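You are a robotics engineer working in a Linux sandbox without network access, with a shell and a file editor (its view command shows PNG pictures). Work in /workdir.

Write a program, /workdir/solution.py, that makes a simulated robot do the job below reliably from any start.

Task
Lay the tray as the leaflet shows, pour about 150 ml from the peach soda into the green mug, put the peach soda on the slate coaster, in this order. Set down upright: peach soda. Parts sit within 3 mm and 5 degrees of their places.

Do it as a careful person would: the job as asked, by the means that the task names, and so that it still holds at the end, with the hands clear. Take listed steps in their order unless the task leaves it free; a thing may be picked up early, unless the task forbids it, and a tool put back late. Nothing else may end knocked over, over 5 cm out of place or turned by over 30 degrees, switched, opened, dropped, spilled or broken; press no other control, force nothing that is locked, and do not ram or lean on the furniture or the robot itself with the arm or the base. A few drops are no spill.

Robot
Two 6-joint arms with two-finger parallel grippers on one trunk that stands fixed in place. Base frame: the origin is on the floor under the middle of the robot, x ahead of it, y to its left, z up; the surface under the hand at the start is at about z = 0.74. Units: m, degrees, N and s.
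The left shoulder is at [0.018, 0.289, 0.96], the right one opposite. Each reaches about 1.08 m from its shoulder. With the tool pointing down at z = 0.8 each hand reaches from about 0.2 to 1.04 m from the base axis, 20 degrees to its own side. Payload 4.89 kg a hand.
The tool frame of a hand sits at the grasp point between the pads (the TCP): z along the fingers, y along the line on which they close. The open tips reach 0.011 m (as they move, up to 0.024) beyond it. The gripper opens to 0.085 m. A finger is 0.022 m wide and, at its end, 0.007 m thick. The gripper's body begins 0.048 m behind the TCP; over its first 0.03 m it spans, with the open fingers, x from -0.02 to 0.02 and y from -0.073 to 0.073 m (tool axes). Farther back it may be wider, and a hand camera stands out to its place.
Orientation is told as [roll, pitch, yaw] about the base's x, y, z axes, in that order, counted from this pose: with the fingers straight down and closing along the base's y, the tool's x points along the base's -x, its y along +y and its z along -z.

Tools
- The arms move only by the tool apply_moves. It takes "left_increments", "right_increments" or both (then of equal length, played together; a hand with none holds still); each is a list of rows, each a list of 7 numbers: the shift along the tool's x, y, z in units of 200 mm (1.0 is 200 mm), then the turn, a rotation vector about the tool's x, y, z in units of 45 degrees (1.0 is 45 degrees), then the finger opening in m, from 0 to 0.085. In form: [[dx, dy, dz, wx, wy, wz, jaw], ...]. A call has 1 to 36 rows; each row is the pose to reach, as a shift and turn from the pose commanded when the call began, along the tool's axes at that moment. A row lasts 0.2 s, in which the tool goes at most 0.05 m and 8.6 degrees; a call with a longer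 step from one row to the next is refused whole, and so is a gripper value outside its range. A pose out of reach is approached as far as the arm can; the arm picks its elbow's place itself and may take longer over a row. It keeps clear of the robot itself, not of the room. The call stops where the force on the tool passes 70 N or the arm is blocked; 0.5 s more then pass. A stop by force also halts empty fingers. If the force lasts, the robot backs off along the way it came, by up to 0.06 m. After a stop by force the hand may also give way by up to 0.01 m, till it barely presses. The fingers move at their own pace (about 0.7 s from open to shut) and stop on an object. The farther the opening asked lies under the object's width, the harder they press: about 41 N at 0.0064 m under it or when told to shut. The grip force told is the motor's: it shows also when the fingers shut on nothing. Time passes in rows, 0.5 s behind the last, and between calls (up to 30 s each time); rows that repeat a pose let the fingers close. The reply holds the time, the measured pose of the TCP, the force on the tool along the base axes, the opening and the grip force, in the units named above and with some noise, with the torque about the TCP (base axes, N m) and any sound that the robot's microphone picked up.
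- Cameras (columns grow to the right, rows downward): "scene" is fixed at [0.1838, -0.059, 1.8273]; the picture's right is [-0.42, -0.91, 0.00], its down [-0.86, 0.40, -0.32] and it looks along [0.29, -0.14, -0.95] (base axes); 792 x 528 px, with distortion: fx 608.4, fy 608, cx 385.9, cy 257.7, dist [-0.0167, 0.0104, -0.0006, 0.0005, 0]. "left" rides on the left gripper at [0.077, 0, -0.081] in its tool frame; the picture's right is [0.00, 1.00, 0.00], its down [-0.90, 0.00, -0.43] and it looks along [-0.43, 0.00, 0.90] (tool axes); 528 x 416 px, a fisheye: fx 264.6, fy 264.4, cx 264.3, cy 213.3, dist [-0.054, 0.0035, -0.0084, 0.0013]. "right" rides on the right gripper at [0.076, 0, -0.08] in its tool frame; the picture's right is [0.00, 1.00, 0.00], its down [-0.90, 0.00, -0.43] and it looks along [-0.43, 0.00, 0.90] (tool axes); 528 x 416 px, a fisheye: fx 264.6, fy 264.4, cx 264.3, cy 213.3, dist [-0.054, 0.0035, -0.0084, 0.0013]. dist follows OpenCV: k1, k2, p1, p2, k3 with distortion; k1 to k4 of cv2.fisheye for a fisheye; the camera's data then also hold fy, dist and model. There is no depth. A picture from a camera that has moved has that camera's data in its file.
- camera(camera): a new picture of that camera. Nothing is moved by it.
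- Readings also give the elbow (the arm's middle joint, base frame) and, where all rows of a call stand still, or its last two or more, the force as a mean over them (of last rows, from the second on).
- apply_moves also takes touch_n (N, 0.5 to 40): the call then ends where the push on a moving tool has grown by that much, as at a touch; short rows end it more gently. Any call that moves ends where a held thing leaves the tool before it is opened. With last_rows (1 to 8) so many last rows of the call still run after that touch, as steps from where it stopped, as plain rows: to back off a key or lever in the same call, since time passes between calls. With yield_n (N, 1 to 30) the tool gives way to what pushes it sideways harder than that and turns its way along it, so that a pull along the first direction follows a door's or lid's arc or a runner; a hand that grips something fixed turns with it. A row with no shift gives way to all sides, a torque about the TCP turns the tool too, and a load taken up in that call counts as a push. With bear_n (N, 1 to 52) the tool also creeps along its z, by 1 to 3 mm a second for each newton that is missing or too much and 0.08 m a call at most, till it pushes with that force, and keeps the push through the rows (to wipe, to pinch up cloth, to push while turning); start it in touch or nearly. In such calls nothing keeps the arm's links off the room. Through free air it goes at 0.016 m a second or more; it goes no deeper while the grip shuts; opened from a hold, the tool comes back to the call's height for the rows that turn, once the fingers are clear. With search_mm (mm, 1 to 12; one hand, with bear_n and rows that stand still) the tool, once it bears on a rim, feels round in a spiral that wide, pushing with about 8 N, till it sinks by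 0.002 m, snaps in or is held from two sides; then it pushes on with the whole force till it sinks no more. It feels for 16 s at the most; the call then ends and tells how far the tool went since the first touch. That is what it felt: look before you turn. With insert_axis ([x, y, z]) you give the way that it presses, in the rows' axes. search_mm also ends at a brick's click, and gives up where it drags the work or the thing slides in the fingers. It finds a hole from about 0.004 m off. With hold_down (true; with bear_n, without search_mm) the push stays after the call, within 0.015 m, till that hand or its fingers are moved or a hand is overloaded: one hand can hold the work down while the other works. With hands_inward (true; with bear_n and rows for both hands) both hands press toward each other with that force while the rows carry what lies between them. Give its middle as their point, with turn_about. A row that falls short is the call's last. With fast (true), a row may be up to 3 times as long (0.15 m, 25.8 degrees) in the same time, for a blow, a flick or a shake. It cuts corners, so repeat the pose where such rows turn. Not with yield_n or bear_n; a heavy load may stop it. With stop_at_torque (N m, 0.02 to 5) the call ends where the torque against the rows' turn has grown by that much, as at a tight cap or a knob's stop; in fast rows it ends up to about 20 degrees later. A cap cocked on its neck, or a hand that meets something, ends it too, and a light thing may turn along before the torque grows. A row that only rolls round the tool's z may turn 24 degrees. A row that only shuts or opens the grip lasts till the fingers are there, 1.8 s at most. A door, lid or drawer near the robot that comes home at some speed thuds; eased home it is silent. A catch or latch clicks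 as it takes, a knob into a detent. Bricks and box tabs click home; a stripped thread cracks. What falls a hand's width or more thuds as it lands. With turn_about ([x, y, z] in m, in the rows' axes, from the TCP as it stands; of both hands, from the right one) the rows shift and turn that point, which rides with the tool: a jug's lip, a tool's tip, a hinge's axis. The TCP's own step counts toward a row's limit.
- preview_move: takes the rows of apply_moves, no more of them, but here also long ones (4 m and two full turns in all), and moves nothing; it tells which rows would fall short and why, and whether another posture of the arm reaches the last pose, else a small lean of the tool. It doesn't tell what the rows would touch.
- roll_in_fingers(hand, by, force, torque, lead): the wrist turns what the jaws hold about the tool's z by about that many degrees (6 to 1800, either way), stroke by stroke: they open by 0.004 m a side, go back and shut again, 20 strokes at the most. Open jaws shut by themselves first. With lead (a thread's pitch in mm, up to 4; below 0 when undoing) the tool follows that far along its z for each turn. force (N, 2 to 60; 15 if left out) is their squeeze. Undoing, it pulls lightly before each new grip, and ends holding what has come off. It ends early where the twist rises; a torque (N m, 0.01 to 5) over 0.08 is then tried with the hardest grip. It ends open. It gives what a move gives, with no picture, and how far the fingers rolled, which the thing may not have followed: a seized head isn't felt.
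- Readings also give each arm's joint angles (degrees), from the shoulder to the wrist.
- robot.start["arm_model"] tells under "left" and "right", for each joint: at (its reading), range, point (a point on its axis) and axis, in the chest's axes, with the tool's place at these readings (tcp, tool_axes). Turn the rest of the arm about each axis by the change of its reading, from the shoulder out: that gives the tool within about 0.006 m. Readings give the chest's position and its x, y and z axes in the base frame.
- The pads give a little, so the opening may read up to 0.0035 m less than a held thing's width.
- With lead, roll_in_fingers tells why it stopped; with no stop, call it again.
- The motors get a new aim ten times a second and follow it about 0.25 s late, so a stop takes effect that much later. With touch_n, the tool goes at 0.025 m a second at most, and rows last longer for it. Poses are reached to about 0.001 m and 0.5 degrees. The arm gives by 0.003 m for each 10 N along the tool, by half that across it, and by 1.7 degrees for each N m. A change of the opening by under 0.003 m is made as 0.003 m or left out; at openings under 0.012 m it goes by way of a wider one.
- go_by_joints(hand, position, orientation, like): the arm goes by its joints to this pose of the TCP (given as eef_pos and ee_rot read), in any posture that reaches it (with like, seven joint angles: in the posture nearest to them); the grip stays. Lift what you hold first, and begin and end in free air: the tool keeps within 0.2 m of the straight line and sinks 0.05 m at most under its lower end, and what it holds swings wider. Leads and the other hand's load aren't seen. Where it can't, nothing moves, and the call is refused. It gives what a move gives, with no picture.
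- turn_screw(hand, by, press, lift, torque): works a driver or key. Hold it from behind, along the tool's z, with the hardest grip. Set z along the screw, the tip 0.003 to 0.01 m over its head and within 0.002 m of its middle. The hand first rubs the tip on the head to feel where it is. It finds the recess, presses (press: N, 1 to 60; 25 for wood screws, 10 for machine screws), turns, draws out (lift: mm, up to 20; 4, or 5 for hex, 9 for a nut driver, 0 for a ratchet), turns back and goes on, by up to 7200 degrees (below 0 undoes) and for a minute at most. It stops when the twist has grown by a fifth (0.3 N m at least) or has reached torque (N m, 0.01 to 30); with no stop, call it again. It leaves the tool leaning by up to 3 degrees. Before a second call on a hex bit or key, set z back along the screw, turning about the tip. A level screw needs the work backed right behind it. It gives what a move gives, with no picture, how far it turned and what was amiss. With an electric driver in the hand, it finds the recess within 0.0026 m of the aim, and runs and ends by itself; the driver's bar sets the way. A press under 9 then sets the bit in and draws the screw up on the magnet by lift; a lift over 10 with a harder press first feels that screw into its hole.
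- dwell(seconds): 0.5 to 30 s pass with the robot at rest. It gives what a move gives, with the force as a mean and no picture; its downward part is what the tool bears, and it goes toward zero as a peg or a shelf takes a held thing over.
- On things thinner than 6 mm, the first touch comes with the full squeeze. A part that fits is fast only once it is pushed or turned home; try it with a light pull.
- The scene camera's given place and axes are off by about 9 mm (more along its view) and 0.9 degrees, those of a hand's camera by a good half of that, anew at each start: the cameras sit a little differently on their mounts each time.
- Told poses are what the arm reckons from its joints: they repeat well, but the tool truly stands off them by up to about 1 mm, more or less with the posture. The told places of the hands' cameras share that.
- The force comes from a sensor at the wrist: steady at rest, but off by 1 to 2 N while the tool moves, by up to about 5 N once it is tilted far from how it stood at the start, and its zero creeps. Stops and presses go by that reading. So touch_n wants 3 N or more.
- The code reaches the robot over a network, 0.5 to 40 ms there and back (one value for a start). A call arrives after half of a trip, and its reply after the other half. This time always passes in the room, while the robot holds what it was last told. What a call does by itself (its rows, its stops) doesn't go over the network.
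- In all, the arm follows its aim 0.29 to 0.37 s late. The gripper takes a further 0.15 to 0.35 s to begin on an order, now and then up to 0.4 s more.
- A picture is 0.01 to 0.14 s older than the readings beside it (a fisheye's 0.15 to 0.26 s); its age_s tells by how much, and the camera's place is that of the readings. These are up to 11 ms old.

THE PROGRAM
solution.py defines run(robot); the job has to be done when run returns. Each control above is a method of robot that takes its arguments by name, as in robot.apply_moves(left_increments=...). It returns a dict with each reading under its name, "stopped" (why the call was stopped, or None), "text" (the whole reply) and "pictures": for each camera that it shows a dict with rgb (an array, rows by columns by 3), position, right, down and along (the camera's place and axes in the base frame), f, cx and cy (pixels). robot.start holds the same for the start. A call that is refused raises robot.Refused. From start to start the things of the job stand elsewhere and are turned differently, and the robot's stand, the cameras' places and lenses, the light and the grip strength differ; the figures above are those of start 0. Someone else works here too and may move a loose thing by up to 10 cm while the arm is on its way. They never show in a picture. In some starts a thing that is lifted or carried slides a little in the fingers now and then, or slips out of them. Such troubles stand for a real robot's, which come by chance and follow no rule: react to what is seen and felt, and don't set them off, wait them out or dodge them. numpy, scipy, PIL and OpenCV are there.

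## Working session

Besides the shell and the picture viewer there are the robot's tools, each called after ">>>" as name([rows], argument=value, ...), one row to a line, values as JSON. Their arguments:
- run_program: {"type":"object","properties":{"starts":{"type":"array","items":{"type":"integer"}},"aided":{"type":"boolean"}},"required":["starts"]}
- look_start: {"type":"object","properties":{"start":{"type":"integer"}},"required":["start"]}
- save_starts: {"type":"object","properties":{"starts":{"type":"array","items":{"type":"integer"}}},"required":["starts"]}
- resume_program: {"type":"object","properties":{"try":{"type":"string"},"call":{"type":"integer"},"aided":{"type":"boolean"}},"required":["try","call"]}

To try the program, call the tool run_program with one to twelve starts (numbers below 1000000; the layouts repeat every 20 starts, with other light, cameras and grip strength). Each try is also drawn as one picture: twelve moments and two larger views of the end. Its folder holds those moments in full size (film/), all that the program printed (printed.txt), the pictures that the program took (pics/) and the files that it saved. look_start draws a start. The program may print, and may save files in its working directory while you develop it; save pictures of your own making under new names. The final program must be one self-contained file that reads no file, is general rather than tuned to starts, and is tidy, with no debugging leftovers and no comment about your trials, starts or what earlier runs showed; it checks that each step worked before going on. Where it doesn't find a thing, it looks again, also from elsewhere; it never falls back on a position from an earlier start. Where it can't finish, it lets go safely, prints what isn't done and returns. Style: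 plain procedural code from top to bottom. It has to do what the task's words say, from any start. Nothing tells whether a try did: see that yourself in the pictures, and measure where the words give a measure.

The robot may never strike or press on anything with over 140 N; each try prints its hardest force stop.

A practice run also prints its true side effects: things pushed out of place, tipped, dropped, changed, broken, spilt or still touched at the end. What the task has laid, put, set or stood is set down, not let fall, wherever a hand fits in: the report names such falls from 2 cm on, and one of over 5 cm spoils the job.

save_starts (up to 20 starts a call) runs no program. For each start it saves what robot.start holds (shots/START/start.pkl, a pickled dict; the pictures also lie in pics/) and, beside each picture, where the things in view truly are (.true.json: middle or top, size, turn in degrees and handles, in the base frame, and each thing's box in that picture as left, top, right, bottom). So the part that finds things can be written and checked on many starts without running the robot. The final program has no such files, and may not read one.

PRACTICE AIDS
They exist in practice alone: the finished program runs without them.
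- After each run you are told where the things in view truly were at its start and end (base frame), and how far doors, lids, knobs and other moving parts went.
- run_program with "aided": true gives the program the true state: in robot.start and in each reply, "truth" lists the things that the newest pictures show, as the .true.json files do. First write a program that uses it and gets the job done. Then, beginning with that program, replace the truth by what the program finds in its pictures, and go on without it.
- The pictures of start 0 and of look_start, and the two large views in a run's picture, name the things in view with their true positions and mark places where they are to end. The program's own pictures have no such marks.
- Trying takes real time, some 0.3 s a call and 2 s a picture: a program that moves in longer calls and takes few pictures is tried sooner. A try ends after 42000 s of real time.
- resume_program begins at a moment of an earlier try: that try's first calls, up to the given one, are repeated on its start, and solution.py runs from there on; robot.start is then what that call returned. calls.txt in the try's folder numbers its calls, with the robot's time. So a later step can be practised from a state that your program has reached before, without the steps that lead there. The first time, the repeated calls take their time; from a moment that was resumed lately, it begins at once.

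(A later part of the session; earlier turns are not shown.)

```bash
cd /workdir/dev; cat p1_base.py p2_cam.py p3_edges.py
```

```text
"""Lay the drinks tray, pour 150 ml of peach soda into the mug and put the bottle on the coaster.

The leaflet asks for: a cork saucer in each recess; the mug on the left saucer with its handle to the
left and the olive pot on the right one; the lime slice on the far side of the mug's rim; the lid on
the pot; straw, stirrer and olive pick in the left, middle and right socket.

A pose of a hand is six numbers: x, y, z of the TCP, then yaw (about the vertical), lean (fingertips
swung forward about the closing line) and tip (about the level line along the yaw), in degrees.
"""
from collections import namedtuple

import cv2
import numpy as np
from scipy.optimize import least_squares
from scipy.spatial.distance import cdist
from scipy.spatial.transform import Rotation

HANDS, SIDE, OTHER = ("left", "right"), {"left": 1.0, "right": -1.0}, {"left": "right", "right": "left"}
ARM_BASE, UPPER_ARM, FOREARM = np.array([0.06, 0.42, 0.96]), 0.425, 0.392
WRIST_ASIDE, WRIST_LINK, HAND_LENGTH = 0.1333, 0.0997, 0.242
X, Y, UP = np.eye(3)
FINGERS_DOWN = np.diag([-1.0, 1.0, -1.0])
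WIDE = 0.085
TABLE = 0.74

# Sizes of the things in m. Heights count from a thing's foot; places on the tray are in its own axes.
TRAY_HALF, TRAY_WALL, TRAY_FLOOR = (0.09, 0.16), 0.024, 0.014
RECESSES, RECESS_FLOOR = {"left saucer": (-0.017, 0.072), "right saucer": (-0.017, -0.072)}, 0.009
SOCKETS = {"straw": (0.061, 0.13), "stirrer": (0.061, 0.0), "pick": (0.061, -0.13)}
SOCKET_TOP, SOCKET_FLOOR, SOCKET_RADIUS = 0.041, 0.015, 0.0077

state = {}


# ---------------------------------------------------------------- geometry

def turn(axis, degrees):
    """Rotation matrix (or matrices) about an axis."""
    return Rotation.from_rotvec(np.multiply.outer(np.radians(degrees), axis)).as_matrix()


def heading(degrees):
    angle = np.radians(degrees)
    return np.stack([np.cos(angle), np.sin(angle), 0 * angle], -1)


def bearing(vector):
    return np.degrees(np.arctan2(vector[..., 1], vector[..., 0]))


def wrap(degrees, period=360.0):
    return (degrees + period / 2) % period - period / 2


def norm(vector):
    return np.linalg.norm(vector, axis=-1)


def unit(vector):
    return vector / (norm(vector)[..., None] + 1e-12)


def pose_at(point, yaw=0.0, lean=0.0, tip=0.0):
    return np.array([*point, yaw, lean, tip], float)


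def shifted(pose, shift):
    return pose + np.r_[shift, 0.0, 0.0, 0.0]


def tool_axes(pose):
    return turn(UP, pose[..., 3]) @ turn(X, pose[..., 5]) @ turn(Y, -pose[..., 4]) @ FINGERS_DOWN


def fingertip(opening):
    """How far the fingertips reach beyond the TCP at an opening."""
    return float(np.interp(opening, [0.0, 0.02, 0.04, 0.06, 0.075, 0.085],
                           [0.024, 0.024, 0.0225, 0.019, 0.0148, 0.011]))


def pose_of(point, axes):
    yaw, tip, pitch = Rotation.from_matrix(axes @ FINGERS_DOWN).as_euler("ZXY", degrees=True)
    return pose_at(point, yaw, -pitch, tip)


def combined(outer, inner):
    """A place is a point and axes. This is the place that inner, given in outer's axes, has in the room."""
    return outer[0] + outer[1] @ inner[0], outer[1] @ inner[1]


def relative(outer, place):
    return (place[0] - outer[0]) @ outer[1], outer[1].T @ place[1]


def tilt_of(place):
    return np.degrees(np.arccos(np.clip(place[1][2, 2], -1, 1)))


def is_lying(place):
    return tilt_of(place) > 45


def arm_base(hand):
    return ARM_BASE * [1, SIDE[hand], 1]


def arm_heading(hand, wrist):
    """The direction in which the arm points when its wrist is at a place."""
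    out = (wrist - arm_base(hand))[..., :2]
    return bearing(out) + SIDE[hand] * np.degrees(np.arcsin(np.minimum(WRIST_ASIDE / norm(out), 1)))


# ---------------------------------------------------------------- moving

def reading(hand, name):
    return np.array(state["reply"][f"{hand}_{name}"], float)


def measured(hand):
    angles = reading(hand, "ee_rot")
    return reading(hand, "eef_pos"), Rotation.from_euler("xyz", angles, degrees=True).as_matrix() @ FINGERS_DOWN


def current_pose(hand):
    point, axes = measured(hand)
    pose, facing = pose_of(point, axes), arm_heading(hand, point - HAND_LENGTH * axes[:, 2])
    pose[3] = facing + wrap(pose[3] - facing)
    return pose


def sample_path(corners, step, swing, eased=False):
    """Poses along straight legs, no farther apart than step (m) and swing (degrees)."""
    poses = []
    for a, b in zip(corners[:-1], corners[1:]):
        rows = max(norm(b[:3] - a[:3]) / step, norm(b[3:] - a[3:]) / swing)
        if rows < 1e-6:
            continue
        count = int(np.ceil(rows * np.pi / 2 + 1 if eased else rows))
        part = np.arange(1, count + 1) / count
        poses.extend(a + np.outer((1 - np.cos(np.pi * part)) / 2 if eased else part, b - a))
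    return np.array(poses or [corners[-1]])


def move(hand, corners, step=0.04, swing=7.5, rest=0, eased=False, **options):
    """Go through the poses in straight legs. Returns why the move was stopped, or None."""
    poses = sample_path([current_pose(hand), *corners], step, swing, eased)
    goals = list(zip(poses[:, :3], tool_axes(poses)))
    goals += goals[-1:] * rest
    while goals:
        start, rows, last = measured(hand), [], np.zeros(6)
        while goals and len(rows) < 36:
            point, axes = relative(start, goals[0])
            aim = np.r_[point, Rotation.from_matrix(axes).as_rotvec(degrees=True)]
            if rows and norm(aim[3:]) > 150:
                break
            excess = max(norm(aim[:3] - last[:3]) / 0.049, norm(aim[3:] - last[3:]) / 8.5, 1.0)
            last = last + (aim - last) / excess
            rows.append([*map(float, last[:3] / 0.2), *map(float, last[3:] / 45), state["jaw"][hand]])
            if excess == 1.0 or len(rows) == 36:
                goals.pop(0)
        state["reply"] = state["robot"].apply_moves(**{f"{hand}_increments": rows}, **options)
        if state["reply"]["stopped"]:
            return state["reply"]["stopped"]
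    return None


def go(hand, corners, **options):
    """A move that has to arrive."""
    stopped = move(hand, corners, **options)
    if stopped or norm(measured(hand)[0] - corners[-1][:3]) > 0.008:
        raise RuntimeError(f"the {hand} hand did not get where it was sent ({stopped or 'out of reach'})")


def wait(seconds):
    state["reply"] = state["robot"].dwell(seconds=seconds)


def set_jaw(hand, opening):
    state["jaw"][hand] = float(np.clip(opening, 0.0, WIDE))
    rows = [[0.0] * 6 + [state["jaw"][hand]]] * 2
    state["reply"] = state["robot"].apply_moves(**{f"{hand}_increments": rows})
    return float(reading(hand, "opening"))


# ---------------------------------------------------------------- cameras

def make_view(hand, picture):
    """A hand camera's picture, white-balanced on the table, with the data to map it into the room."""
    u, _, vt = np.linalg.svd(np.array([picture["right"], picture["down"], picture["along"]], float).T)
    image = cv2.GaussianBlur(np.asarray(picture["rgb"], np.float32), (0, 0), 0.7)
    pixels = image[20:300:2, 60:-60:2].reshape(-1, 3)
    light = pixels.mean(1)
    plain = (light > 0.6 * np.percentile(light, 90)) & (np.ptp(pixels, axis=1) < 0.4 * light)
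    white = np.median(pixels[plain], 0) if plain.sum() > 300 else np.full(3, np.percentile(light, 90), np.float32)
    return {"hand": hand, "image": image / white, "told": (np.array(picture["position"], float), u @ vt),
            "focal": np.array([picture["f"], picture["fy"]]), "centre": np.array([picture["cx"], picture["cy"]]),
            "dist": np.array(picture["dist"], float), "tool": measured(hand),
            "opening": float(reading(hand, "opening")), "masks": {}}


def take_view(hand):
    reply = state["robot"].camera(camera=hand)
    return make_view(hand, reply["pictures"][hand])


def camera_pose(view, mount=None):
    """Place and axes of the camera, corrected by how it sits on its mount."""
    mount = state["mount"][view["hand"]] if mount is None else mount
    place, axes = view["told"]
    return place + axes @ mount[:3], axes @ Rotation.from_rotvec(mount[3:]).as_matrix()


def lens(view, angle):
    k, square = view["dist"], angle * angle
    return 1 + square * (k[0] + square * (k[1] + square * (k[2] + square * k[3])))


def project(view, points, mount=None):
    eye, axes = camera_pose(view, mount)
    local = (points - eye) @ axes
    angle = np.minimum(np.arctan2(norm(local[..., :2]), local[..., 2]), 1.5)
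    return view["centre"] + view["focal"] * unit(local[..., :2]) * (angle * lens(view, angle))[..., None]


def sample(image, pixels, how=cv2.INTER_LINEAR):
    """Values of an image at a two-dimensional array of pixel places."""
    return cv2.remap(image, pixels.astype(np.float32), None, how)


def open_mask(view):
    """1 where the picture shows the room, 0 on the gripper and outside the lens's circle."""
    if "open" not in view["masks"]:
        mask = np.zeros(view["image"].shape[:2], np.uint8)
        cv2.circle(mask, tuple(int(v) for v in view["centre"]), int(view["focal"][0]), 1, -1)
        half, (point, axes) = view["opening"] / 2, view["tool"]
        tip = fingertip(view["opening"])
        finger = [(0.011, half, tip), (0.011, half + 0.008, tip), (0.011, half, tip - 0.04),
                  (0.011, half + 0.02, tip - 0.04)]
        linkage = [(0.02, half + 0.002, tip - 0.037), (0.015, half + 0.032, tip - 0.045),
                   (0.02, 0.0, -0.085), (0.02, 0.07, -0.085)]
        palm = [(0.02, 0.0, -0.05), (0.02, 0.03, -0.05), (0.038, 0.0, -0.075), (0.038, 0.04, -0.075)]
        for part in (finger, linkage, palm):
            for side in (-1, 1):
                corners = np.array([(sign * x, side * y, z) for x, y, z in part for sign in (-1, 1)])
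                hull = cv2.convexHull(project(view, point + corners @ axes.T).astype(np.int32))
                cv2.fillConvexPoly(mask, hull, 0)
        mask[[0, -1]] = 0
        view["masks"]["open"] = cv2.erode(mask, np.ones((9, 9), np.uint8)).astype(np.float32)
    return view["masks"]["open"]


# ---------------------------------------------------------------- fitting outlines to edges
# An outline is an array of edge points in a thing's own axes. Each point holds its place, its tangent,
# its outward direction and a mix of red, green and blue that is higher inside the edge than outside
# (ANY stands for any change of colour).

WARM, LIGHT, ANY = np.array([1.0, 0.0, -1.0]), np.full(3, 1 / 3), np.zeros(3)
RED, GREEN, PEEL = np.array([1.0, -1.2, 0.0]), np.array([-0.8, 1.3, -0.5]), np.array([-0.7, 1.0, -0.5])


def edge_points(place, tangent, outward, mix):
    return np.stack(np.broadcast_arrays(place, tangent, outward, mix), 1)


def circle_edge(centre, radius, mix, count=48):
    outward = heading(np.arange(count) * 360 / count)
    return edge_points(centre + radius * outward, np.cross(UP, outward), outward, mix)


def rim_edge(eye, radius, height, mix, count=48):
    """The top edge of a flat cylinder, where it stands out against what lies below."""
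    edge = circle_edge(height * UP, radius, mix, count)
    return edge[edge[:, 2] @ eye < radius]


def box_edge(eye, half, height, mix):
    """The top edges of a flat box, where they stand out against what lies below."""
    sides = []
    for outward, away, length in ((X, *half), (-X, *half), (Y, *half[::-1]), (-Y, *half[::-1])):
        if eye @ outward < away:
            tangent = np.cross(UP, outward)
            along = np.outer(np.linspace(0.005 - length, length - 0.005, int(length * 200)), tangent)
            sides.append(edge_points(outward * away + along + height * UP, tangent, outward, mix))
    return np.concatenate(sides)


def shaft_edge(eye, radius, low, high, mix, count=12):
    """The two flanks of an upright cylinder."""
    spread = np.degrees(np.arccos(min(radius / norm(eye[:2]), 1.0)))
    levels = np.outer(np.linspace(low, high, count), UP)
    return np.concatenate([edge_points(levels + radius * outward, UP, outward, mix)
                           for outward in heading(bearing(eye) + np.array([-spread, spread]))])


def tray_outline(eye):
    rings = [circle_edge(np.r_[spot, SOCKET_TOP], SOCKET_RADIUS, -WARM, 16) for spot in SOCKETS.values()]
    return np.concatenate([box_edge(eye, np.subtract(TRAY_HALF, 0.0002), TRAY_WALL, WARM), *rings])


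def pads_outline(eye):
    """The edges of the wide open pads, in the tool's axes."""
    steps, tip, parts = np.linspace(0, 1, 12)[:, None], fingertip(WIDE), []
    for side in (-Y, Y):
        face = side * WIDE / 2 + tip * UP
        parts += [edge_points(face - 0.011 * X - (0.004 + 0.026 * steps) * UP, UP, -side, -LIGHT),
                  edge_points(face - 0.001 * UP + (0.014 * steps - 0.008) * X, X, -side, -LIGHT),
                  edge_points(face - 0.001 * UP + 0.0084 * X + (0.002 + 0.003 * steps) * side, Y, UP, -LIGHT)]
    return np.concatenate(parts)


def match_edges(view, outline, place, reach, mount=None):
    """Search across an outline for the picture's edges, up to reach pixels away.

    Returns the outline's points that met an edge, those edges' pixels and normals, and how many
    points were in view.
    """
    point, axes = place
    edge = outline((camera_pose(view, mount)[0] - point) @ axes)
    spots, tangents, outwards = point + edge[:, 0] @ axes.T, edge[:, 1] @ axes.T, edge[:, 2] @ axes.T
    pixels = project(view, spots, mount)
    normals = unit(project(view, spots + 1e-4 * tangents, mount) - pixels)[:, ::-1] * [1, -1]
    normals *= np.sign(((project(view, spots + 1e-4 * outwards, mount) - pixels) * normals).sum(1))[:, None]
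    steps = np.arange(-reach - 1.5, reach + 1.6, 0.5)
    colours = sample(view["image"], pixels[:, None] + steps[:, None] * normals[:, None], cv2.INTER_CUBIC)
    change, mix = colours[:, :-4] - colours[:, 4:], edge[:, None, 3]
    drop = np.where(norm(mix) > 0, (change * mix).sum(2), 0.7 * norm(change))
    before, here, after, steps = drop[:, :-2], drop[:, 1:-1], drop[:, 2:], steps[3:-3]
    peaks = np.where((here >= before) & (here > after), here, 0.0)
    best = np.arange(len(edge)), np.argmax(peaks * (1 - 0.5 * (steps / reach) ** 2), 1)
    curve = np.minimum(before[best] - 2 * here[best] + after[best], -1e-6)
    offsets = steps[best[1]] + 0.25 * (before[best] - after[best]) / curve
    in_view = sample(open_mask(view), pixels[None])[0] > 0.9
    met = in_view & (peaks[best] > 0.045)
    return edge[met, 0], (pixels + offsets[:, None] * normals)[met], normals[met], int(in_view.sum())


def edge_errors(view, match, place, mount=None):
    points, pixels, normals, _ = match
    return ((project(view, place[0] + points @ place[1].T, mount) - pixels) * normals).sum(1)


def nudged(place, change, pivot=None):
    """A place (point, axes) after a shift and a small turn about pivot."""
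    pivot = place[0] if pivot is None else pivot
    spin = Rotation.from_rotvec(change[3:]).as_matrix()
    return pivot + spin @ (place[0] - pivot) + change[:3], spin @ place[1]


ON_TABLE = np.diag([0.02, 0.02, 0.0, 0.0, 0.0, 0.3])


def fit_outline(outline, place, views, freedom=ON_TABLE, reaches=(8, 4, 2.5), pivot=None):
    """Move a thing's place till its outline lies on the edges in the views.

    The columns of freedom are the likely changes of place (shift, turn). Returns the place and the
    share of the outline in view that lies on an edge.
    """
    freedom = freedom[:, norm(freedom.T) > 0]
    amounts = np.zeros(freedom.shape[1])

    def errors(trial):
        there = nudged(place, freedom @ trial, pivot)
        return np.concatenate([edge_errors(view, match, there) for view, match in zip(views, matches)])

    def misfit(trial):
        gaps = errors(trial)
        return np.r_[gaps / (1 + (4 * gaps / reach) ** 2) ** 0.35, trial]

    for reach in reaches:
        matches = [match_edges(view, outline, nudged(place, freedom @ amounts, pivot), reach) for view in views]
        amounts = least_squares(misfit, amounts, max_nfev=25).x
    in_view = sum(match[3] for match in matches)
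    return nudged(place, freedom @ amounts, pivot), np.sum(np.abs(errors(amounts)) < 0.9) / max(in_view, 12)


def search_outline(outline, place, views, freedom, reaches=(8, 4, 2.5), pivot=None):
    """Fit an outline from guesses ever farther from a place, till one fits well. Returns the best."""
    best = fit_outline(outline, place, views, freedom, reaches, pivot)
    for change in np.concatenate([size * freedom.T[norm(freedom.T) > 0.002] for size in (1, -1, 2, -2)]):
        if best[1] < 0.68:
            trial = fit_outline(outline, nudged(place, change, pivot), views, freedom, reaches, pivot)
            best = trial if trial[1] > best[1] + 0.05 else best
    return best


def calibrate(hand, views, tray):
    """Find how a hand's camera sits on its mount from views of the tray and the pads. Returns the tray and the fit."""
    values = np.r_[state["mount"][hand], 0.0, 0.0, 0.0]
    likely = np.array([0.01, 0.01, 0.02, 0.015, 0.015, 0.015, 0.03, 0.03, 0.1])
    trays = [(view, tray_outline, None) for view in views]
    pads = [(dict(view, masks={"open": np.ones_like(open_mask(view))}), pads_outline, view["tool"]) for view in views]

    def tray_at(trial):
        return nudged(tray, np.r_[trial[6:8], 0.0, 0.0, 0.0, trial[8]])

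    def errors(trial):
        return np.concatenate([edge_errors(view, match, place or tray_at(trial), trial[:6])
                               for (view, _, place), match in zip(targets, matches)])

    for reach, targets in ((20, trays), (10, trays), (7, trays + pads), (4, trays + pads), (2.5, trays + pads)):
        matches = [match_edges(view, outline, place or tray_at(values), reach, values[:6])
                   for view, outline, place in targets]
        values = least_squares(lambda trial: np.r_[errors(trial), 0.3 * trial / likely], values,
                               loss="cauchy", f_scale=reach / 6, x_scale=likely, max_nfev=30).x
    state["mount"][hand] = values[:6]
    for view in views:
        view["masks"].pop("open")
    return fit_outline(tray_outline, tray_at(values), views, reaches=(2.5,))
```

```bash
cd /workdir/dev; cat p4_find.py
```

```text
# ---------------------------------------------------------------- what the things look like

# Hue (degrees), saturation and brightness (the table's is 1), each from and to.
COLOURS = {"wood": (29.5, 42, 0.36, 0.72, 0.3, 1.5), "cork": (14, 29.5, 0.38, 0.72, 0.2, 1.2),
           "orange": (16, 34, 0.72, 1, 0.6, 3), "red": (-15, 13, 0.45, 1, 0.3, 3),
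           "blue": (205, 240, 0.25, 1, 0.08, 1.2), "green": (112, 150, 0.2, 1, 0.2, 1.3),
           "lime": (65, 110, 0.28, 1, 0.45, 1.6), "teal": (148, 200, 0.08, 0.45, 0.4, 1.4),
           "dark": (-60, 300, 0, 0.3, 0.12, 0.5), "steel": (-60, 300, 0, 0.36, 0.1, 0.7)}

CORK, WOOD = np.array([1.8, -3.0, 1.2]), np.array([1.1, 0.0, -0.6])
STICK_LENGTH, STICK_RADIUS = {"straw": 0.160, "stirrer": 0.141, "pick": 0.093}, 0.004
STICK_HEADS = {"stirrer": ((0.009, 0.129), (0.009, 0.136), (0.005, 0.141)),
               "pick": ((0.0075, 0.077), (0.0075, 0.090), (0.004, 0.093))}
BLOCK_HALF, BLOCK_HEIGHT, BLOCK_HOLES, BLOCK_FLOOR = (0.025, 0.07), 0.036, (-0.05, 0.0, 0.05), 0.006
MUG_HEIGHT, MUG_RIM, POT_HEIGHT, SAUCER_FLOOR, LID_PLUG = 0.088, 0.035, 0.05, 0.004, 0.008
LIME_RADIUS, DISH_HEIGHT, COASTER_HEIGHT = 0.024, 0.04, 0.008
BOTTLE_RADIUS, BOTTLE_HEIGHT, BOTTLE_MOUTH = 0.032, 0.214, 0.012


def ring(radius, height, count=12):
    return radius * heading(np.arange(count) * 360 / count) + height * UP


def patch(xs, ys, height):
    return np.array([(x, y, height) for x in xs for y in ys], float)


def frame(half_x, half_y, height):
    across = (-0.8, -0.4, 0.0, 0.4, 0.8)
    return np.r_[patch((-half_x, half_x), half_y * np.array(across), height),
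                 patch(half_x * np.array(across), (-half_y, half_y), height)]


def on_leaflet(spots):
    """Points on the leaning leaflet from (to the left, up the sheet), counted from under its plan view."""
    return np.array([((up - 0.065) / 2, left, 0.004 + 0.866 * up) for left, up in spots])


def lime_arc(side, angles):
    angles = np.radians(angles)
    return np.stack([LIME_RADIUS * np.sin(angles), side + 0 * angles, LIME_RADIUS * np.cos(angles)], -1)


def lying_looks(colour, name):
    """Probes for a stick of one colour that lies along x, with its middle at the origin."""
    along = STICK_LENGTH[name] * np.array([0, -0.47, 0.47, -0.35, 0.35, -0.24, 0.24, -0.12, 0.12])
    return range(0, 360, 5), (colour, 1.2, patch(along, [0], 0.005)), (colour, -1.2, patch(along, (-0.013, 0.013), 0.005))


# For each kind of thing: the turns to try, then probes as (colour, weight, points in its own axes).
# A thing's origin is the middle of its foot; the lime's is its centre.
LOOKS = {
    "tray": (range(-45, 46, 15),
             ("wood", 1, patch((0, -0.08, -0.04, 0.04, 0.08), (0, -0.15, -0.1, -0.05, 0.05, 0.1, 0.15), 0.02)),
             ("wood", -1, frame(0.105, 0.175, 0.015))),
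    "leaflet": (range(-36, 37, 4),
                ("wood", 0.5, on_leaflet([(a, b) for a in (0, -0.04, 0.04) for b in (0.065, 0.044, 0.084)])),
                ("wood", 0.5, on_leaflet([(0.105, 0.055), (0.07, 0.05), (0.28, 0.18), (0.3, 0.19), (0.33, 0.195),
                                          (0.295, 0.064), (0.315, 0.064)])),
                ("wood", -1, on_leaflet([(a, b) for a in (-0.03, 0, 0.03, 0.08, 0.11) for b in (0.025, 0.1)]))),
    "saucer": ((0,), ("cork", 1, np.r_[ring(0, 0.01, 1), ring(0.018, 0.012, 6), ring(0.034, 0.016)]),
               ("cork", -1, ring(0.048, 0.012))),
    "pot": ((0,), ("blue", 1, ring(0.028, POT_HEIGHT, 16)), ("blue", -1, ring(0.04, POT_HEIGHT))),
    "lid": ((0,), ("wood", 1, np.r_[ring(0, 0.03, 1), ring(0.015, 0.013, 6), ring(0.026, 0.013)]),
            ("wood", -2, ring(0.04, 0.011))),
    "mug": ((0,), ("green", 0.7, np.r_[ring(0, MUG_HEIGHT, 1), ring(0.015, MUG_HEIGHT, 6), ring(0.029, MUG_HEIGHT)]),
            ("green", 0.3, ring(0.012, 0.045, 6)), ("green", -0.7, ring(0.046, MUG_HEIGHT)),
            ("green", -1.5, ring(0.09, 0.05))),
    "lime": (range(-90, 90, 15), ("lime", 1, lime_arc(0.0, [0, -15, 15, -30, 30, -45, 45, -60, 60]) * 0.93),
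             ("lime", -0.5, np.r_[lime_arc(-0.008, [-40, 0, 40]), lime_arc(0.008, [-40, 0, 40])]),
             ("lime", -0.5, ring(0.033, 0.0))),
    "block": (range(-90, 90, 12), ("wood", 1, patch((0, -0.019, 0.019), (0, -0.064, -0.03, 0.03, 0.064), BLOCK_HEIGHT)),
              ("wood", -1, frame(0.036, 0.081, 0.03)), ("wood", -1, frame(0.06, 0.1, 0.02))),
    "coaster": (range(-45, 45, 15), ("dark", 1, np.r_[ring(0, 0.008, 1), frame(0.048, 0.048, COASTER_HEIGHT)]),
                ("dark", -2, frame(0.066, 0.066, 0.005))),
    "bottle": ((0,), ("teal", 0.8, np.r_[ring(0, 0.165, 1), ring(0.018, 0.162, 8), ring(0.007, 0.182, 4)]),
               ("teal", 0.3, ring(0.015, 0.03, 6)), ("teal", -1, ring(0.048, 0.165)), ("green", -1, ring(0.0, 0.1, 1))),
    "straw": lying_looks("steel", "straw"),
    "stirrer": (*lying_looks("orange", "stirrer"), ("orange", 0.3, ring(0.006, 0.005, 6) + 0.062 * X)),
    "pick": (range(0, 360, 6), ("red", 0.6, ring(0.004, 0.005, 4)), ("red", -1, ring(0.016, 0.005, 6)),
             ("wood", 0.4, patch(np.linspace(-0.078, -0.02, 5), [0], 0.005)),
             ("wood", -0.4, patch(np.linspace(-0.078, -0.02, 5), (-0.01, 0.01), 0.005))),
}


def saucer_outline(eye):
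    inner = circle_edge(0.016 * UP, 0.0356, -LIGHT)
    return np.r_[rim_edge(eye, 0.039, 0.016, CORK), inner[inner[:, 2] @ eye > 0.02]]


def pot_outline(eye):
    inner = circle_edge(POT_HEIGHT * UP, 0.0273, -LIGHT)
    return np.r_[rim_edge(eye, 0.0309, POT_HEIGHT, -WARM - LIGHT), inner[inner[:, 2] @ eye > 0.02]]


def lid_outline(eye):
    lower = circle_edge(LID_PLUG * UP, 0.031, WOOD, 72)
    return np.r_[rim_edge(eye, 0.031, 0.014, ANY, 72), lower[lower[:, 2] @ eye > 0.031]]


def mug_outline(eye):
    across = unit(np.cross(X, eye - [0.05, 0.0, 0.073]))
    bar = patch(np.linspace(0.042, 0.058, 8), (0,), 0.073)
    handle = [edge_points(bar + side * 0.0045 * across, X, side * across, GREEN) for side in (-1, 1)]
    return np.concatenate([circle_edge(MUG_HEIGHT * UP, 0.037, -LIGHT, 40),
                           circle_edge(MUG_HEIGHT * UP, 0.0338, LIGHT, 40), *handle])


def lime_outline(eye):
    facing = np.degrees(np.arctan2(eye[0], eye[2]))
    spread = np.degrees(np.arccos(LIME_RADIUS / max(np.hypot(eye[0], eye[2]), LIME_RADIUS)))
    parts = []
    for side in (-1, 1):
        arc = lime_arc(side * 0.0035, facing + spread * np.linspace(-0.75, 0.75, 16))
        end = lime_arc(np.linspace(-0.002, 0.002, 4), np.full(4, facing + side * spread))
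        parts += [edge_points(arc, np.cross(Y, unit(arc)), side * Y, PEEL),
                  edge_points(end, Y, unit(end * [1, 0, 1]), PEEL)]
    return np.concatenate(parts)


def head_edge(eye, profile, mix):
    """Silhouette of a stick's head, given as rings of (radius, height), without the side of its shaft."""
    points = np.concatenate([ring(radius, height, 32) for radius, height in profile])
    sight = unit(points.mean(0) - eye)
    across = unit(np.cross(sight, UP))
    angles = np.radians(np.linspace(-100, 100, 16))[:, None]
    outward = np.sin(angles) * across + np.cos(angles) * np.cross(across, sight)
    return edge_points(points[np.argmax(outward @ unit(points - eye).T, 1)], np.cross(sight, outward), outward, mix)


def end_edge(eye, height, outward):
    """The edge that the straw's end shows against what lies behind it."""
    toward = np.sign((eye - height * UP) @ -outward) * heading(bearing(eye) + np.linspace(-30, 30, 4))
    return edge_points(height * UP + STICK_RADIUS * toward, np.cross(UP, toward), outward, ANY)


def straw_outline(eye):
    length = STICK_LENGTH["straw"]
    if eye[2] - length > 0.8 * norm(eye[:2]):
        return circle_edge(length * UP, 0.0031, -0.4 * LIGHT, 16)
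    return np.r_[shaft_edge(eye, STICK_RADIUS, 0.005, length - 0.005, ANY, 20),
                 end_edge(eye, 0, -UP), end_edge(eye, length, UP)]


def stirrer_outline(eye):
    return np.r_[head_edge(eye, STICK_HEADS["stirrer"], RED), shaft_edge(eye, STICK_RADIUS, 0.035, 0.1, RED)]


def pick_outline(eye):
    head = np.r_[head_edge(eye, STICK_HEADS["pick"], RED), shaft_edge(eye, 0.0075, 0.079, 0.088, RED, 3)]
    if eye[2] - STICK_LENGTH["pick"] > 0.8 * norm(eye[:2]):
        return head
    return np.r_[head, shaft_edge(eye, STICK_RADIUS, 0.003, 0.065, ANY, 14)]


def near_edge(eye, radius, height, outward, mix, spread=50):
    """The part of a ring round an upright cylinder that faces the eye."""
    around = heading(bearing(eye) + np.linspace(-spread, spread, 14))
    return edge_points(radius * around + height * UP, np.cross(UP, around), outward, mix)


def held_bottle_outline(eye):
    """The bottle's lower half, squeezed by the jaws, as the camera of the holding hand sees it."""
    return np.r_[shaft_edge(eye, 0.0288, 0.035, 0.065, ANY, 7), near_edge(eye, 0.024, 0.0022, -UP, 2 * GREEN, 35),
                 near_edge(eye, BOTTLE_RADIUS, 0.0811, UP, -RED, 35), near_edge(eye, BOTTLE_RADIUS, 0.0959, UP, RED, 35)]


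def bottle_outline(eye):
    """The bands of the label and the ring on the neck. From steeply above, the narrow bands don't show."""
    if eye[2] < 0.11 and norm(eye[:2]) < 0.125:
        return held_bottle_outline(eye)
    parts = [near_edge(eye, BOTTLE_RADIUS, 0.0963, UP, -LIGHT), near_edge(eye, BOTTLE_RADIUS, 0.138, UP, LIGHT)]
    if norm(eye[:2]) > 0.7 * (eye[2] - 0.11):
        parts += [shaft_edge(eye, BOTTLE_RADIUS, 0.084, 0.094, RED, 4), near_edge(eye, BOTTLE_RADIUS, 0.0816, UP, -RED),
                  shaft_edge(eye, BOTTLE_RADIUS, 0.1, 0.134, WARM, 6), near_edge(eye, BOTTLE_RADIUS, 0.1433, UP, RED)]
    if eye[2] > BOTTLE_HEIGHT + 0.05:
        collar = circle_edge(0.197 * UP, 0.016, LIGHT, 32)
        parts.append(collar[collar[:, 2] @ heading(bearing(eye)) > -0.3])
    return np.concatenate(parts)


def block_outline(eye):
    return box_edge(eye, BLOCK_HALF, BLOCK_HEIGHT, WARM)


def coaster_outline(eye):
    return box_edge(eye, (0.055, 0.055), COASTER_HEIGHT, -LIGHT)


OUTLINES = {"tray": tray_outline, "saucer": saucer_outline, "pot": pot_outline, "lid": lid_outline,
            "mug": mug_outline, "lime": lime_outline, "block": block_outline, "coaster": coaster_outline,
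            "straw": straw_outline, "stirrer": stirrer_outline, "pick": pick_outline, "bottle": bottle_outline}


# ---------------------------------------------------------------- finding things

def thin_mask(view):
    """Where a picture shows a narrow stripe that is darker or less warm than what lies on both its sides."""
    layers = np.dstack([view["image"][..., 2], view["image"] @ (1.5 * WARM)])
    return cv2.morphologyEx(layers, cv2.MORPH_BLACKHAT, np.ones((13, 13), np.uint8)).max(2) > 0.2


def colour_mask(view, colour):
    if colour not in view["masks"]:
        hsv = cv2.cvtColor(view["image"], cv2.COLOR_RGB2HSV)
        hsv[..., 0] = wrap(hsv[..., 0] - 120) + 120
        low, high = np.reshape(COLOURS[colour], (3, 2)).T
        inside = ((hsv >= low) & (hsv <= high)).all(2) & (colour != "steel" or thin_mask(view))
        view["masks"][colour] = cv2.GaussianBlur(inside.astype(np.float32), (0, 0), 1.0)
    return view["masks"][colour]


def colour_share(views, colour, points):
    """For each row of points: how many of those in view have the colour. Steep, near views count most."""
    hits, seen, most = 0.0, 0.0, 0.0
    for view in views:
        pixels = project(view, points)
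        sight = camera_pose(view)[0] - points[:, 0]
        weight = np.abs(sight[:, 2]) / norm(sight) ** 4
        visible = sample(open_mask(view), pixels)
        hits = hits + weight * (visible * sample(colour_mask(view, colour), pixels)).mean(1)
        seen = seen + weight * visible.mean(1)
        most = np.maximum(most, weight)
    return hits / np.maximum(seen, np.maximum(most * 0.4 / len(views), 2.0))


def likeness(kind, views, guesses, level):
    """How well the views show a thing at each guess of (x, y, turn)."""
    origins = np.c_[guesses[:, :2], np.full(len(guesses), level)]
    axes = turn(UP, guesses[:, 2]).transpose(0, 2, 1)
    return sum(weight * colour_share(views, colour, origins[:, None] + points @ axes)
               for colour, weight, points in LOOKS[kind][1:])


def grid(*values):
    return np.stack(np.meshgrid(*values, indexing="ij"), -1).reshape(-1, len(values)).astype(float)


def likely_places(kind, views, level, middle, span, count=4):
    """The places within span of middle whose colours best suit a thing, as (likeness, place), best first."""
    turns, (colour, _, points) = LOOKS[kind][:2]
    step = 0.016 if kind == "tray" else 0.005 if kind in ("lime", *STICK_LENGTH) else 0.008
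    spots = grid(*(np.arange(m - s, m + s + 1e-6, step) for m, s in zip(middle, np.broadcast_to(span, 2))), [level])
    cue = points if len(turns) == 1 else points[:1]
    share = np.concatenate([colour_share(views, colour, part[:, None] + cue[::4])
                            for part in np.array_split(spots, len(spots) // 20000 + 1)])
    spots = spots[np.argsort(-share)[:min(np.sum(share > 0.25), 1500)]]
    guesses = np.array([(x, y, angle) for x, y, _ in spots for angle in turns])
    scores = np.concatenate([[], *(likeness(kind, views, guesses[k:k + 20000], level)
                                   for k in range(0, len(guesses), 20000))])
    found = []
    while len(found) < count and np.any(scores > 0.15):
        guess = guesses[np.argmax(scores)]
        scores[norm(guesses[:, :2] - guess[:2]) < 0.05] = 0.0
        for size in (1.0, 0.35):
            shifts = size * step * np.linspace(-1, 1, 5)
            near = guess + grid(shifts, shifts, size * turns.step * np.linspace(-0.6, 0.6, 5) if len(turns) > 1 else [0])
            fine = likeness(kind, views, near, level)
            guess = near[fine > fine.max() - 0.01].mean(0)
        found.append((float(fine.max()), (np.r_[guess[:2], level], turn(UP, guess[2]))))
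    return sorted(found, key=lambda entry: -entry[0])


def with_handle(place, views):
    """The mug's place, turned so that its x points along the handle."""
    angles = np.arange(0, 360, 2.0)
    axes = turn(UP, angles).transpose(0, 2, 1)
    bar = np.array([(0.045, 0, 0.073), (0.053, 0, 0.073), (0.061, 0, 0.07), (0.066, 0, 0.06), (0.066, 0, 0.045)])
    beside = np.r_[bar + 0.011 * Y, bar - 0.011 * Y]
    score = colour_share(views, "green", place[0] + bar @ axes) - 0.7 * colour_share(views, "green", place[0] + beside @ axes)
    score = sum(np.roll(score, shift) for shift in range(-2, 3)) / 5
    return (place[0], turn(UP, angles[np.argmax(score)])), score.max()


def clearest(views, point, count):
    """The views that show a point from closest by."""
    def distance(view):
        shown = sample(open_mask(view), project(view, point + ring(0.03, 0.03))[None]).mean()
        return norm(camera_pose(view)[0] - point) + (1 - shown)
    return sorted(views, key=distance)[:count]


def find(kind, views, level, middle, span):
    """All places near middle where the views show a thing of this kind, the surest first."""
    found = []
    for score, place in likely_places(kind, views, level, middle, span):
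        share, near = 1.0, clearest(views, place[0], 2)
        if kind == "bottle":
            place, share = fit_outline(bottle_outline, place, views, reaches=(14, 7, 4, 2.5))
        elif kind in OUTLINES:
            place, share = fit_outline(OUTLINES[kind], place, near, reaches=(20, 8, 4, 2.5)[kind != "tray":])
        if kind == "mug":
            place, handle = with_handle(place, views)
            place, share = fit_outline(mug_outline, place, near, reaches=(4, 2.5))
            share *= handle > 0.15
        if min(score, share) > 0.35 and score + share > 1.15:
            found.append((score + share, place))
    return [place for _, place in sorted(found, key=lambda entry: -entry[0])]
```

```bash
cd /workdir/dev; cat p5_arm.py p6_look.py
```

```text
# ---------------------------------------------------------------- reach and clearance

# Upright cylinders (x, y, radius, top) that cover each thing.
POSTS = {
    "tray": [*((x, y, 0.005, TRAY_WALL) for x in (-0.086, 0.086) for y in np.linspace(-0.156, 0.156, 27)),
             *((x, y, 0.005, TRAY_WALL) for y in (-0.156, 0.156) for x in np.linspace(-0.074, 0.074, 13)),
             *((x, y, SOCKET_RADIUS, SOCKET_TOP) for x, y in SOCKETS.values())],
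    "leaflet": [(x, y, 0.018, z) for x, y, z in on_leaflet(grid(np.linspace(-0.05, 0.35, 14), np.linspace(0.03, 0.3, 8)))],
    "saucer": [(0, 0, 0.039, 0.016)], "pot": [(0, 0, 0.031, POT_HEIGHT)], "dish": [(0, 0, 0.073, DISH_HEIGHT)],
    "lid": [(0, 0, 0.031, 0.014), (0, 0, 0.008, 0.032)], "coaster": [(0, 0, 0.07, COASTER_HEIGHT)],
    "mug": [(0, 0, 0.037, MUG_HEIGHT), (0.047, 0, 0.009, 0.078), (0.063, 0, 0.009, 0.078)],
    "lime": [(x, 0, 0.006, LIME_RADIUS) for x in np.linspace(-0.018, 0.018, 5)],
    "block": [(0, y, 0.03, BLOCK_HEIGHT) for y in np.linspace(-0.048, 0.048, 5)],
    "straw": [(0, 0, 0.005, STICK_LENGTH["straw"])], "stirrer": [(0, 0, 0.01, STICK_LENGTH["stirrer"])],
    "pick": [(0, 0, 0.008, STICK_LENGTH["pick"])], "bottle": [(0, 0, BOTTLE_RADIUS, 0.175), (0, 0, 0.017, BOTTLE_HEIGHT)],
}


def kind_of(name):
    return name.split()[-1]


def arm_joints(hand, poses):
    """For each pose: the elbow, the forearm's end, the two wrist joints and the arm's heading."""
    base, along = arm_base(hand), tool_axes(poses)[:, :, 2]
    wrist = poses[:, :3] - HAND_LENGTH * along
    facing = arm_heading(hand, wrist)
    left = heading(facing + 90)
    knuckle = wrist - WRIST_LINK * unit(np.cross(along, left))
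    end = knuckle + SIDE[hand] * WRIST_ASIDE * left
    span, forward = norm(end - base)[:, None], unit(end - base)
    part = np.minimum((span ** 2 + UPPER_ARM ** 2 - FOREARM ** 2) / (2 * span), UPPER_ARM)
    elbow = base + part * forward + np.sqrt(UPPER_ARM ** 2 - part ** 2) * np.cross(forward, left)
    return elbow, end, knuckle, wrist, facing


def slack(hand, poses):
    """How far (m) each pose lies within what the arm can reach; negative where it lies outside."""
    _, end, knuckle, wrist, facing = arm_joints(hand, poses)
    out, along = end - arm_base(hand), tool_axes(poses)[:, :, 2]
    outward = np.minimum(SIDE[hand] * wrap(bearing(along) - facing), 90)
    fold = norm(along[:, :2]) * np.sin(np.radians(outward))
    over_base = np.interp(wrist[:, 2], [0.98, 1.05], [0.0, 0.06])
    return np.min([0.805 - norm(out), norm(out) - 0.23 + over_base, (out * heading(facing)).sum(1) - 0.17 + over_base / 3,
                   np.minimum(wrist[:, 0], knuckle[:, 0]) - 0.22, 0.3 * (0.79 - fold), 0.4 * (0.935 + fold),
                   0.002 * (167 - 0.6 * np.abs(poses[:, 4]) - np.abs(poses[:, 3] - facing))], 0)


def hand_balls(opening):
    """Balls (x, y, z, radius) that cover the gripper and its camera, in the tool's axes."""
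    half, tip = opening / 2, fingertip(opening)
    finger = np.array([(-0.007, half + 0.0035, tip - 0.004, 0.005), (0.007, half + 0.0035, tip - 0.004, 0.005),
                       (0, half + 0.004, tip - 0.022, 0.012), (0, half + 0.012, tip - 0.045, 0.016),
                       (0, 0.03 + 0.55 * half, -0.066, 0.022), (0, 0.018, -0.07, 0.025), (0, 0.04, -0.095, 0.025)])
    body = [(0, 0, -0.115, 0.043), (0, 0, -0.155, 0.042), (0, 0, -0.195, 0.045),
            (0.082, 0, -0.093, 0.028), (0.055, 0, -0.12, 0.025)]
    return np.r_[finger, finger * [1, -1, 1, 1], body]


def load_balls(hand):
    """Small balls on the outside of what a hand holds, in the tool's axes."""
    if hand not in state["load"]:
        return np.zeros((0, 4))
    name, (point, axes) = state["load"][hand]
    spots = np.concatenate([ring(radius, height, 6) + [x, y, 0] for x, y, radius, top in POSTS[kind_of(name)]
                            for height in np.linspace(-top if name == "lime" else 0, top, 2 + int(top / 0.05))])
    return np.c_[point + spots @ axes.T, np.full(len(spots), 0.002)]


def arm_balls(hand, poses, tool_balls):
    """Centres (for each pose) and radii of balls that cover the tool and the arm up to the elbow."""
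    elbow, end, knuckle, wrist, _ = arm_joints(hand, poses)
    links = [wrist, knuckle, (knuckle + end) / 2, *(end + part * (elbow - end) for part in np.linspace(0, 1, 6))]
    tool = poses[:, None, :3] + tool_balls[:, :3] @ tool_axes(poses).transpose(0, 2, 1)
    return np.concatenate([tool, np.stack(links, 1)], 1), np.r_[tool_balls[:, 3], [0.06] * 4, [0.052] * 4, 0.08]


def posts_in_room(ignoring):
    held = [name for name, _ in state["load"].values()]
    posts = [np.zeros((1, 4))]
    for name, (point, axes) in state["things"].items():
        if name not in ignoring and name not in held:
            own = np.array(POSTS[kind_of(name)], float)
            posts.append(np.c_[point + own[:, [0, 1, 3]] @ axes.T, own[:, 2]])
    return np.concatenate(posts)


def clearance(hand, poses, tool_balls, ignoring=(), other_poses=None):
    """For each pose, the gap (m) between the arm and the things or the other arm."""
    centres, radii = arm_balls(hand, poses, tool_balls)
    spots, posts = centres.reshape(-1, 3), posts_in_room(ignoring)
    aside, above = cdist(spots[:, :2], posts[:, :2]) - posts[:, 3], spots[:, 2:] - posts[:, 2]
    gaps = np.sqrt((np.maximum(aside, 0) ** 2 + np.maximum(above, 0) ** 2).min(1))
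    other = OTHER[hand]
    other_poses = current_pose(other)[None] if other_poses is None else other_poses
    others, sizes = arm_balls(other, other_poses, np.r_[hand_balls(state["jaw"][other]), load_balls(other)])
    apart = (cdist(spots, others.reshape(-1, 3)) - np.tile(sizes, len(others))).min(1)
    return (np.minimum(gaps, apart - 0.02).reshape(len(poses), -1) - radii).min(1)


def awkwardness(hand, poses, opening, ignoring, rise):
    """How ill each pose suits for work, with the way to it from rise away. From 100 on it can't be done."""
    stages = [poses + np.c_[part * np.broadcast_to(rise, (len(poses), 3)), np.zeros((len(poses), 3))]
              for part in (0.0, 0.5, 1.0)]
    parked = parking(OTHER[hand])[None]
    room = np.min([clearance(hand, stage, hand_balls(opening), ignoring, parked) for stage in stages], 0)
    reach = np.min([slack(hand, stage) for stage in stages], 0)
    twist = np.abs(poses[:, 3] - arm_joints(hand, poses)[4])
    return (np.interp(room, [0.0, 0.001, 0.012, 0.04], [100, 20, 3, 0])
            + np.interp(reach, [0.0, 0.001, 0.012, 0.04], [100, 4, 0.5, 0]) + twist / 120)


def facing_poses(hand, poses):
    """The same poses, with their yaws counted as the wrist can turn."""
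    facing = arm_joints(hand, poses)[4]
    return np.c_[poses[:, :3], facing + wrap(poses[:, 3] - facing), poses[:, 4:]]


def within_reach(hand, pose, least=0.003, span=0.4):
    """A pose drawn in or pushed out, by up to span, as far as the arm's reach needs it."""
    outward = unit((pose[:3] - arm_base(hand)) * [1, 1, 0])
    poses = np.array([shifted(pose, out * outward) for out in sorted(np.arange(-span, span + 0.005, 0.01), key=abs)])
    return poses[np.argmax(slack(hand, poses) > least)]


def raised_to(hand, pose, level):
    least = min(slack(hand, pose[None])[0], 0.002) - 0.002
    return within_reach(hand, shifted(pose, max(level - pose[2], 0.0) * UP), least, 0.12)


def plain_ways(ends):
    for up, over in ends:
        yield [up, over]
        for ahead in (-0.08, 0.1):
            yield [up, shifted((up + over) / 2, ahead * X), over]


def detours(ends):
    """Ever wider ways with two bends."""
    chance = np.random.default_rng(0)
    for spread in np.linspace(0.3, 1.0, 2000):
        up, over = ends[chance.integers(len(ends))]
        bends = np.outer([0.25, 0.75], over - up) + spread * chance.normal(0, [0.2, 0.2, 0, 30, 0, 0], (2, 6))
        yield [up, *(up + bends), over]


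def route(hand, start, goal):
    """Corners of the lowest clear way up, across and down to a goal."""
    balls = np.r_[hand_balls(WIDE if hand not in state["load"] else state["jaw"][hand]), load_balls(hand)]
    least = min(slack(hand, np.array([start, goal])).min(), 0.0) - 0.005
    ends = [(raised_to(hand, start, level), raised_to(hand, goal, level))
            for level in max(start[2], goal[2]) + np.arange(0.0, 0.36, 0.02)]
    best, best_room = None, 0.003
    for ways in (plain_ways(ends), detours(ends)):
        for way in ways:
            across = np.r_[way[0][None], sample_path(way, 0.02, 8)]
            room = clearance(hand, across, balls).min() if slack(hand, across).min() > least else 0.0
            if room > best_room:
                best, best_room = [*way, goal], room
            if room > 0.025:
                break
        if best:
            return best
    raise RuntimeError(f"there is no clear way for the {hand} hand")


def travel(hand, goal, **options):
    go(hand, route(hand, current_pose(hand), goal), **options)


def parking(hand):
    return pose_at([0.36, 0.7 * SIDE[hand], 1.1], 30 * SIDE[hand])


def park(hand):
    if norm(measured(hand)[0] - parking(hand)[:3]) > 0.02:
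        travel(hand, parking(hand))


def look_from(hand, pose):
    state["jaw"][hand] = WIDE
    travel(hand, pose, rest=3)
    return take_view(hand)


def look_down(hand, point, level=1.03, yaw=0.0):
    """A view from above a point, or from as near to that as the hand gets."""
    park(OTHER[hand])
    return look_from(hand, within_reach(hand, pose_at([*point[:2], level], yaw)))


# ---------------------------------------------------------------- keeping track of the things

WHOLE_TABLE = (0.68, 0.0), (0.42, 0.75)
LOOKOUTS = [(hand, x, y * SIDE[hand]) for x, y in ((0.5, 0.42), (0.55, 0.12), (0.78, 0.42), (0.75, 0.14)) for hand in HANDS]
ROUND = ("saucer", "mug", "pot", "lid", "bottle")


def is_free(name, place):
    """Whether a thing can stand at a place, given where the others are."""
    for other, there in state["things"].items():
        x, y, z = relative(there, place)[0]
        if other == "leaflet":
            taken = x > -0.04 and -0.07 < y < 0.37
        elif other == "tray":
            taken = z < RECESS_FLOOR / 2 and abs(x) < TRAY_HALF[0] and abs(y) < TRAY_HALF[1]
        else:
            taken = kind_of(other) in ROUND and np.hypot(x, y) < 0.04 and abs(z) < 0.003
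        if taken and other != name:
            return False
    return True


def note_sticks(views):
    """Tell by their heads' colours which stick stands in which hole of the block."""
    holes = [combined(state["things"]["block"], (np.array([0, y, BLOCK_FLOOR]), np.eye(3))) for y in BLOCK_HOLES]
    for name, colour in (("stirrer", "orange"), ("pick", "red"), ("straw", "dark")):
        if name not in state["taken"]:
            heads = np.array([point + ring(0.003, STICK_LENGTH[name] - 0.006, 4) for point, _ in holes])
            state["things"][name] = holes.pop(int(np.argmax(colour_share(views, colour, heads))))


def note(name, place, views):
    """Remember a thing's place, and the places of what goes with it."""
    things = state["things"]
    if name == "tray":
        for part in state["laid"]:
            things[part] = combined(place, relative(things["tray"], things[part]))
    things[name] = place
    if name == "block":
        note_sticks(views)
    if name == "lime" and name not in state["taken"]:
        things["dish"] = np.r_[place[0][:2], TABLE], np.eye(3)


def spot(name, views, middle, span, level=None):
    """Search the views for a thing. Returns whether it was found."""
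    level = TABLE + DISH_HEIGHT * (name == "lime") if level is None else level
    places = [place for place in find(kind_of(name), views, level, middle, span) if is_free(name, place)]
    if places:
        note(name, places[0], views)
    return bool(places)


def refined(name, place, views):
    """A thing's place fitted to the views, and how well it fits. A standing stick may lean in its hole."""
    outline = OUTLINES[kind_of(name)]
    if name in STICK_LENGTH and not is_lying(place):
        return search_outline(outline, place, views, np.diag([0.0005, 0.0005, 0, 0.03, 0.03, 0]))
    rise = np.diag([0, 0, 0.0005 * (name in ("bottle", "tray")), 0, 0, 0])
    return fit_outline(outline, place, views, ON_TABLE / 5 + rise)


def still_there(name, views, least=0.55):
    """Refine a thing's place. Returns False where the views don't show it about there."""
    place, share = refined(name, state["things"][name], views)
    if share > least:
        note(name, place, views)
    return share > least


def look_around(what, found, views):
    """Add views from elsewhere till found(views) is true."""
    for hand, x, y in LOOKOUTS:
        if views and found(views):
            return
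        if hand not in state["load"]:
            views.append(look_down(hand, (x, y), 1.08))
    if not found(views):
        raise RuntimeError(f"the {what} was not found")


def spot_tray_roughly(views):
    for score, place in likely_places("tray", views, TABLE, *WHOLE_TABLE, count=1):
        if score > 0.55:
            state["things"]["tray"] = place
            return True
    return False


def calibrate_on_tray(hand, views):
    """Look at the tray from several sides and find the hand camera's true place from that."""
    side = SIDE[hand]
    for level in (1.0, 1.04):
        x, y, _ = state["things"]["tray"][0]
        for out, yaw in ((0.08, -100), (0.03, 0), (0.08, 80)):
            views.append(look_from(hand, pose_at([x - 0.04, y + side * out, level + 0.02 * (yaw != 0)], side * yaw)))
        for some in (views, views[-3:]):
            state["mount"][hand] = np.zeros(6)
            spot_tray_roughly(some[-3:])
            tray, share = calibrate(hand, some, state["things"]["tray"])
            if share > 0.75:
                state["things"]["tray"] = tray
                return
    raise RuntimeError(f"the {hand} camera could not be calibrated on the tray")


def survey():
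    """Calibrate both hand cameras and find every thing of the job."""
    things = state["things"]
    look_around("tray", spot_tray_roughly, [make_view(hand, state["reply"]["pictures"][hand]) for hand in HANDS])
    x, y, _ = things["tray"][0]
    own = {hand: [look_from(hand, pose_at([x - 0.08, y + 0.36 * SIDE[hand], 1.08]))] for hand in HANDS}
    calibrate_on_tray("left", own["left"])
    park("left")
    calibrate_on_tray("right", own["right"])
    views = own["left"] + own["right"]
    behind_tray = things["tray"][0][:2] + [0.27, -0.15], (0.17, 0.3)
    look_around("leaflet", lambda seen: spot("leaflet", seen, *behind_tray), views)
    for name in ("bottle", "block", "mug", "left saucer", "right saucer", "pot", "lid", "lime", "coaster"):
        look_around(name, lambda seen: spot(name, seen, *WHOLE_TABLE), views)
    things["right saucer"], things["left saucer"] = sorted([things[name] for name in RECESSES], key=lambda p: p[0][1])


def find_again(hand, name, views):
    """Search for a thing that has been moved: first near by, then all over the table."""
    name = "block" if name in STICK_LENGTH else name
    point = state["things"][name][0]
    if spot(name, views, point[:2], 0.13):
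        return
    if hand not in state["load"] and spot(name, [look_down(hand, point)], point[:2], 0.2):
        return
    look_around(name, lambda seen: spot(name, seen[-2:], *WHOLE_TABLE), [])
```

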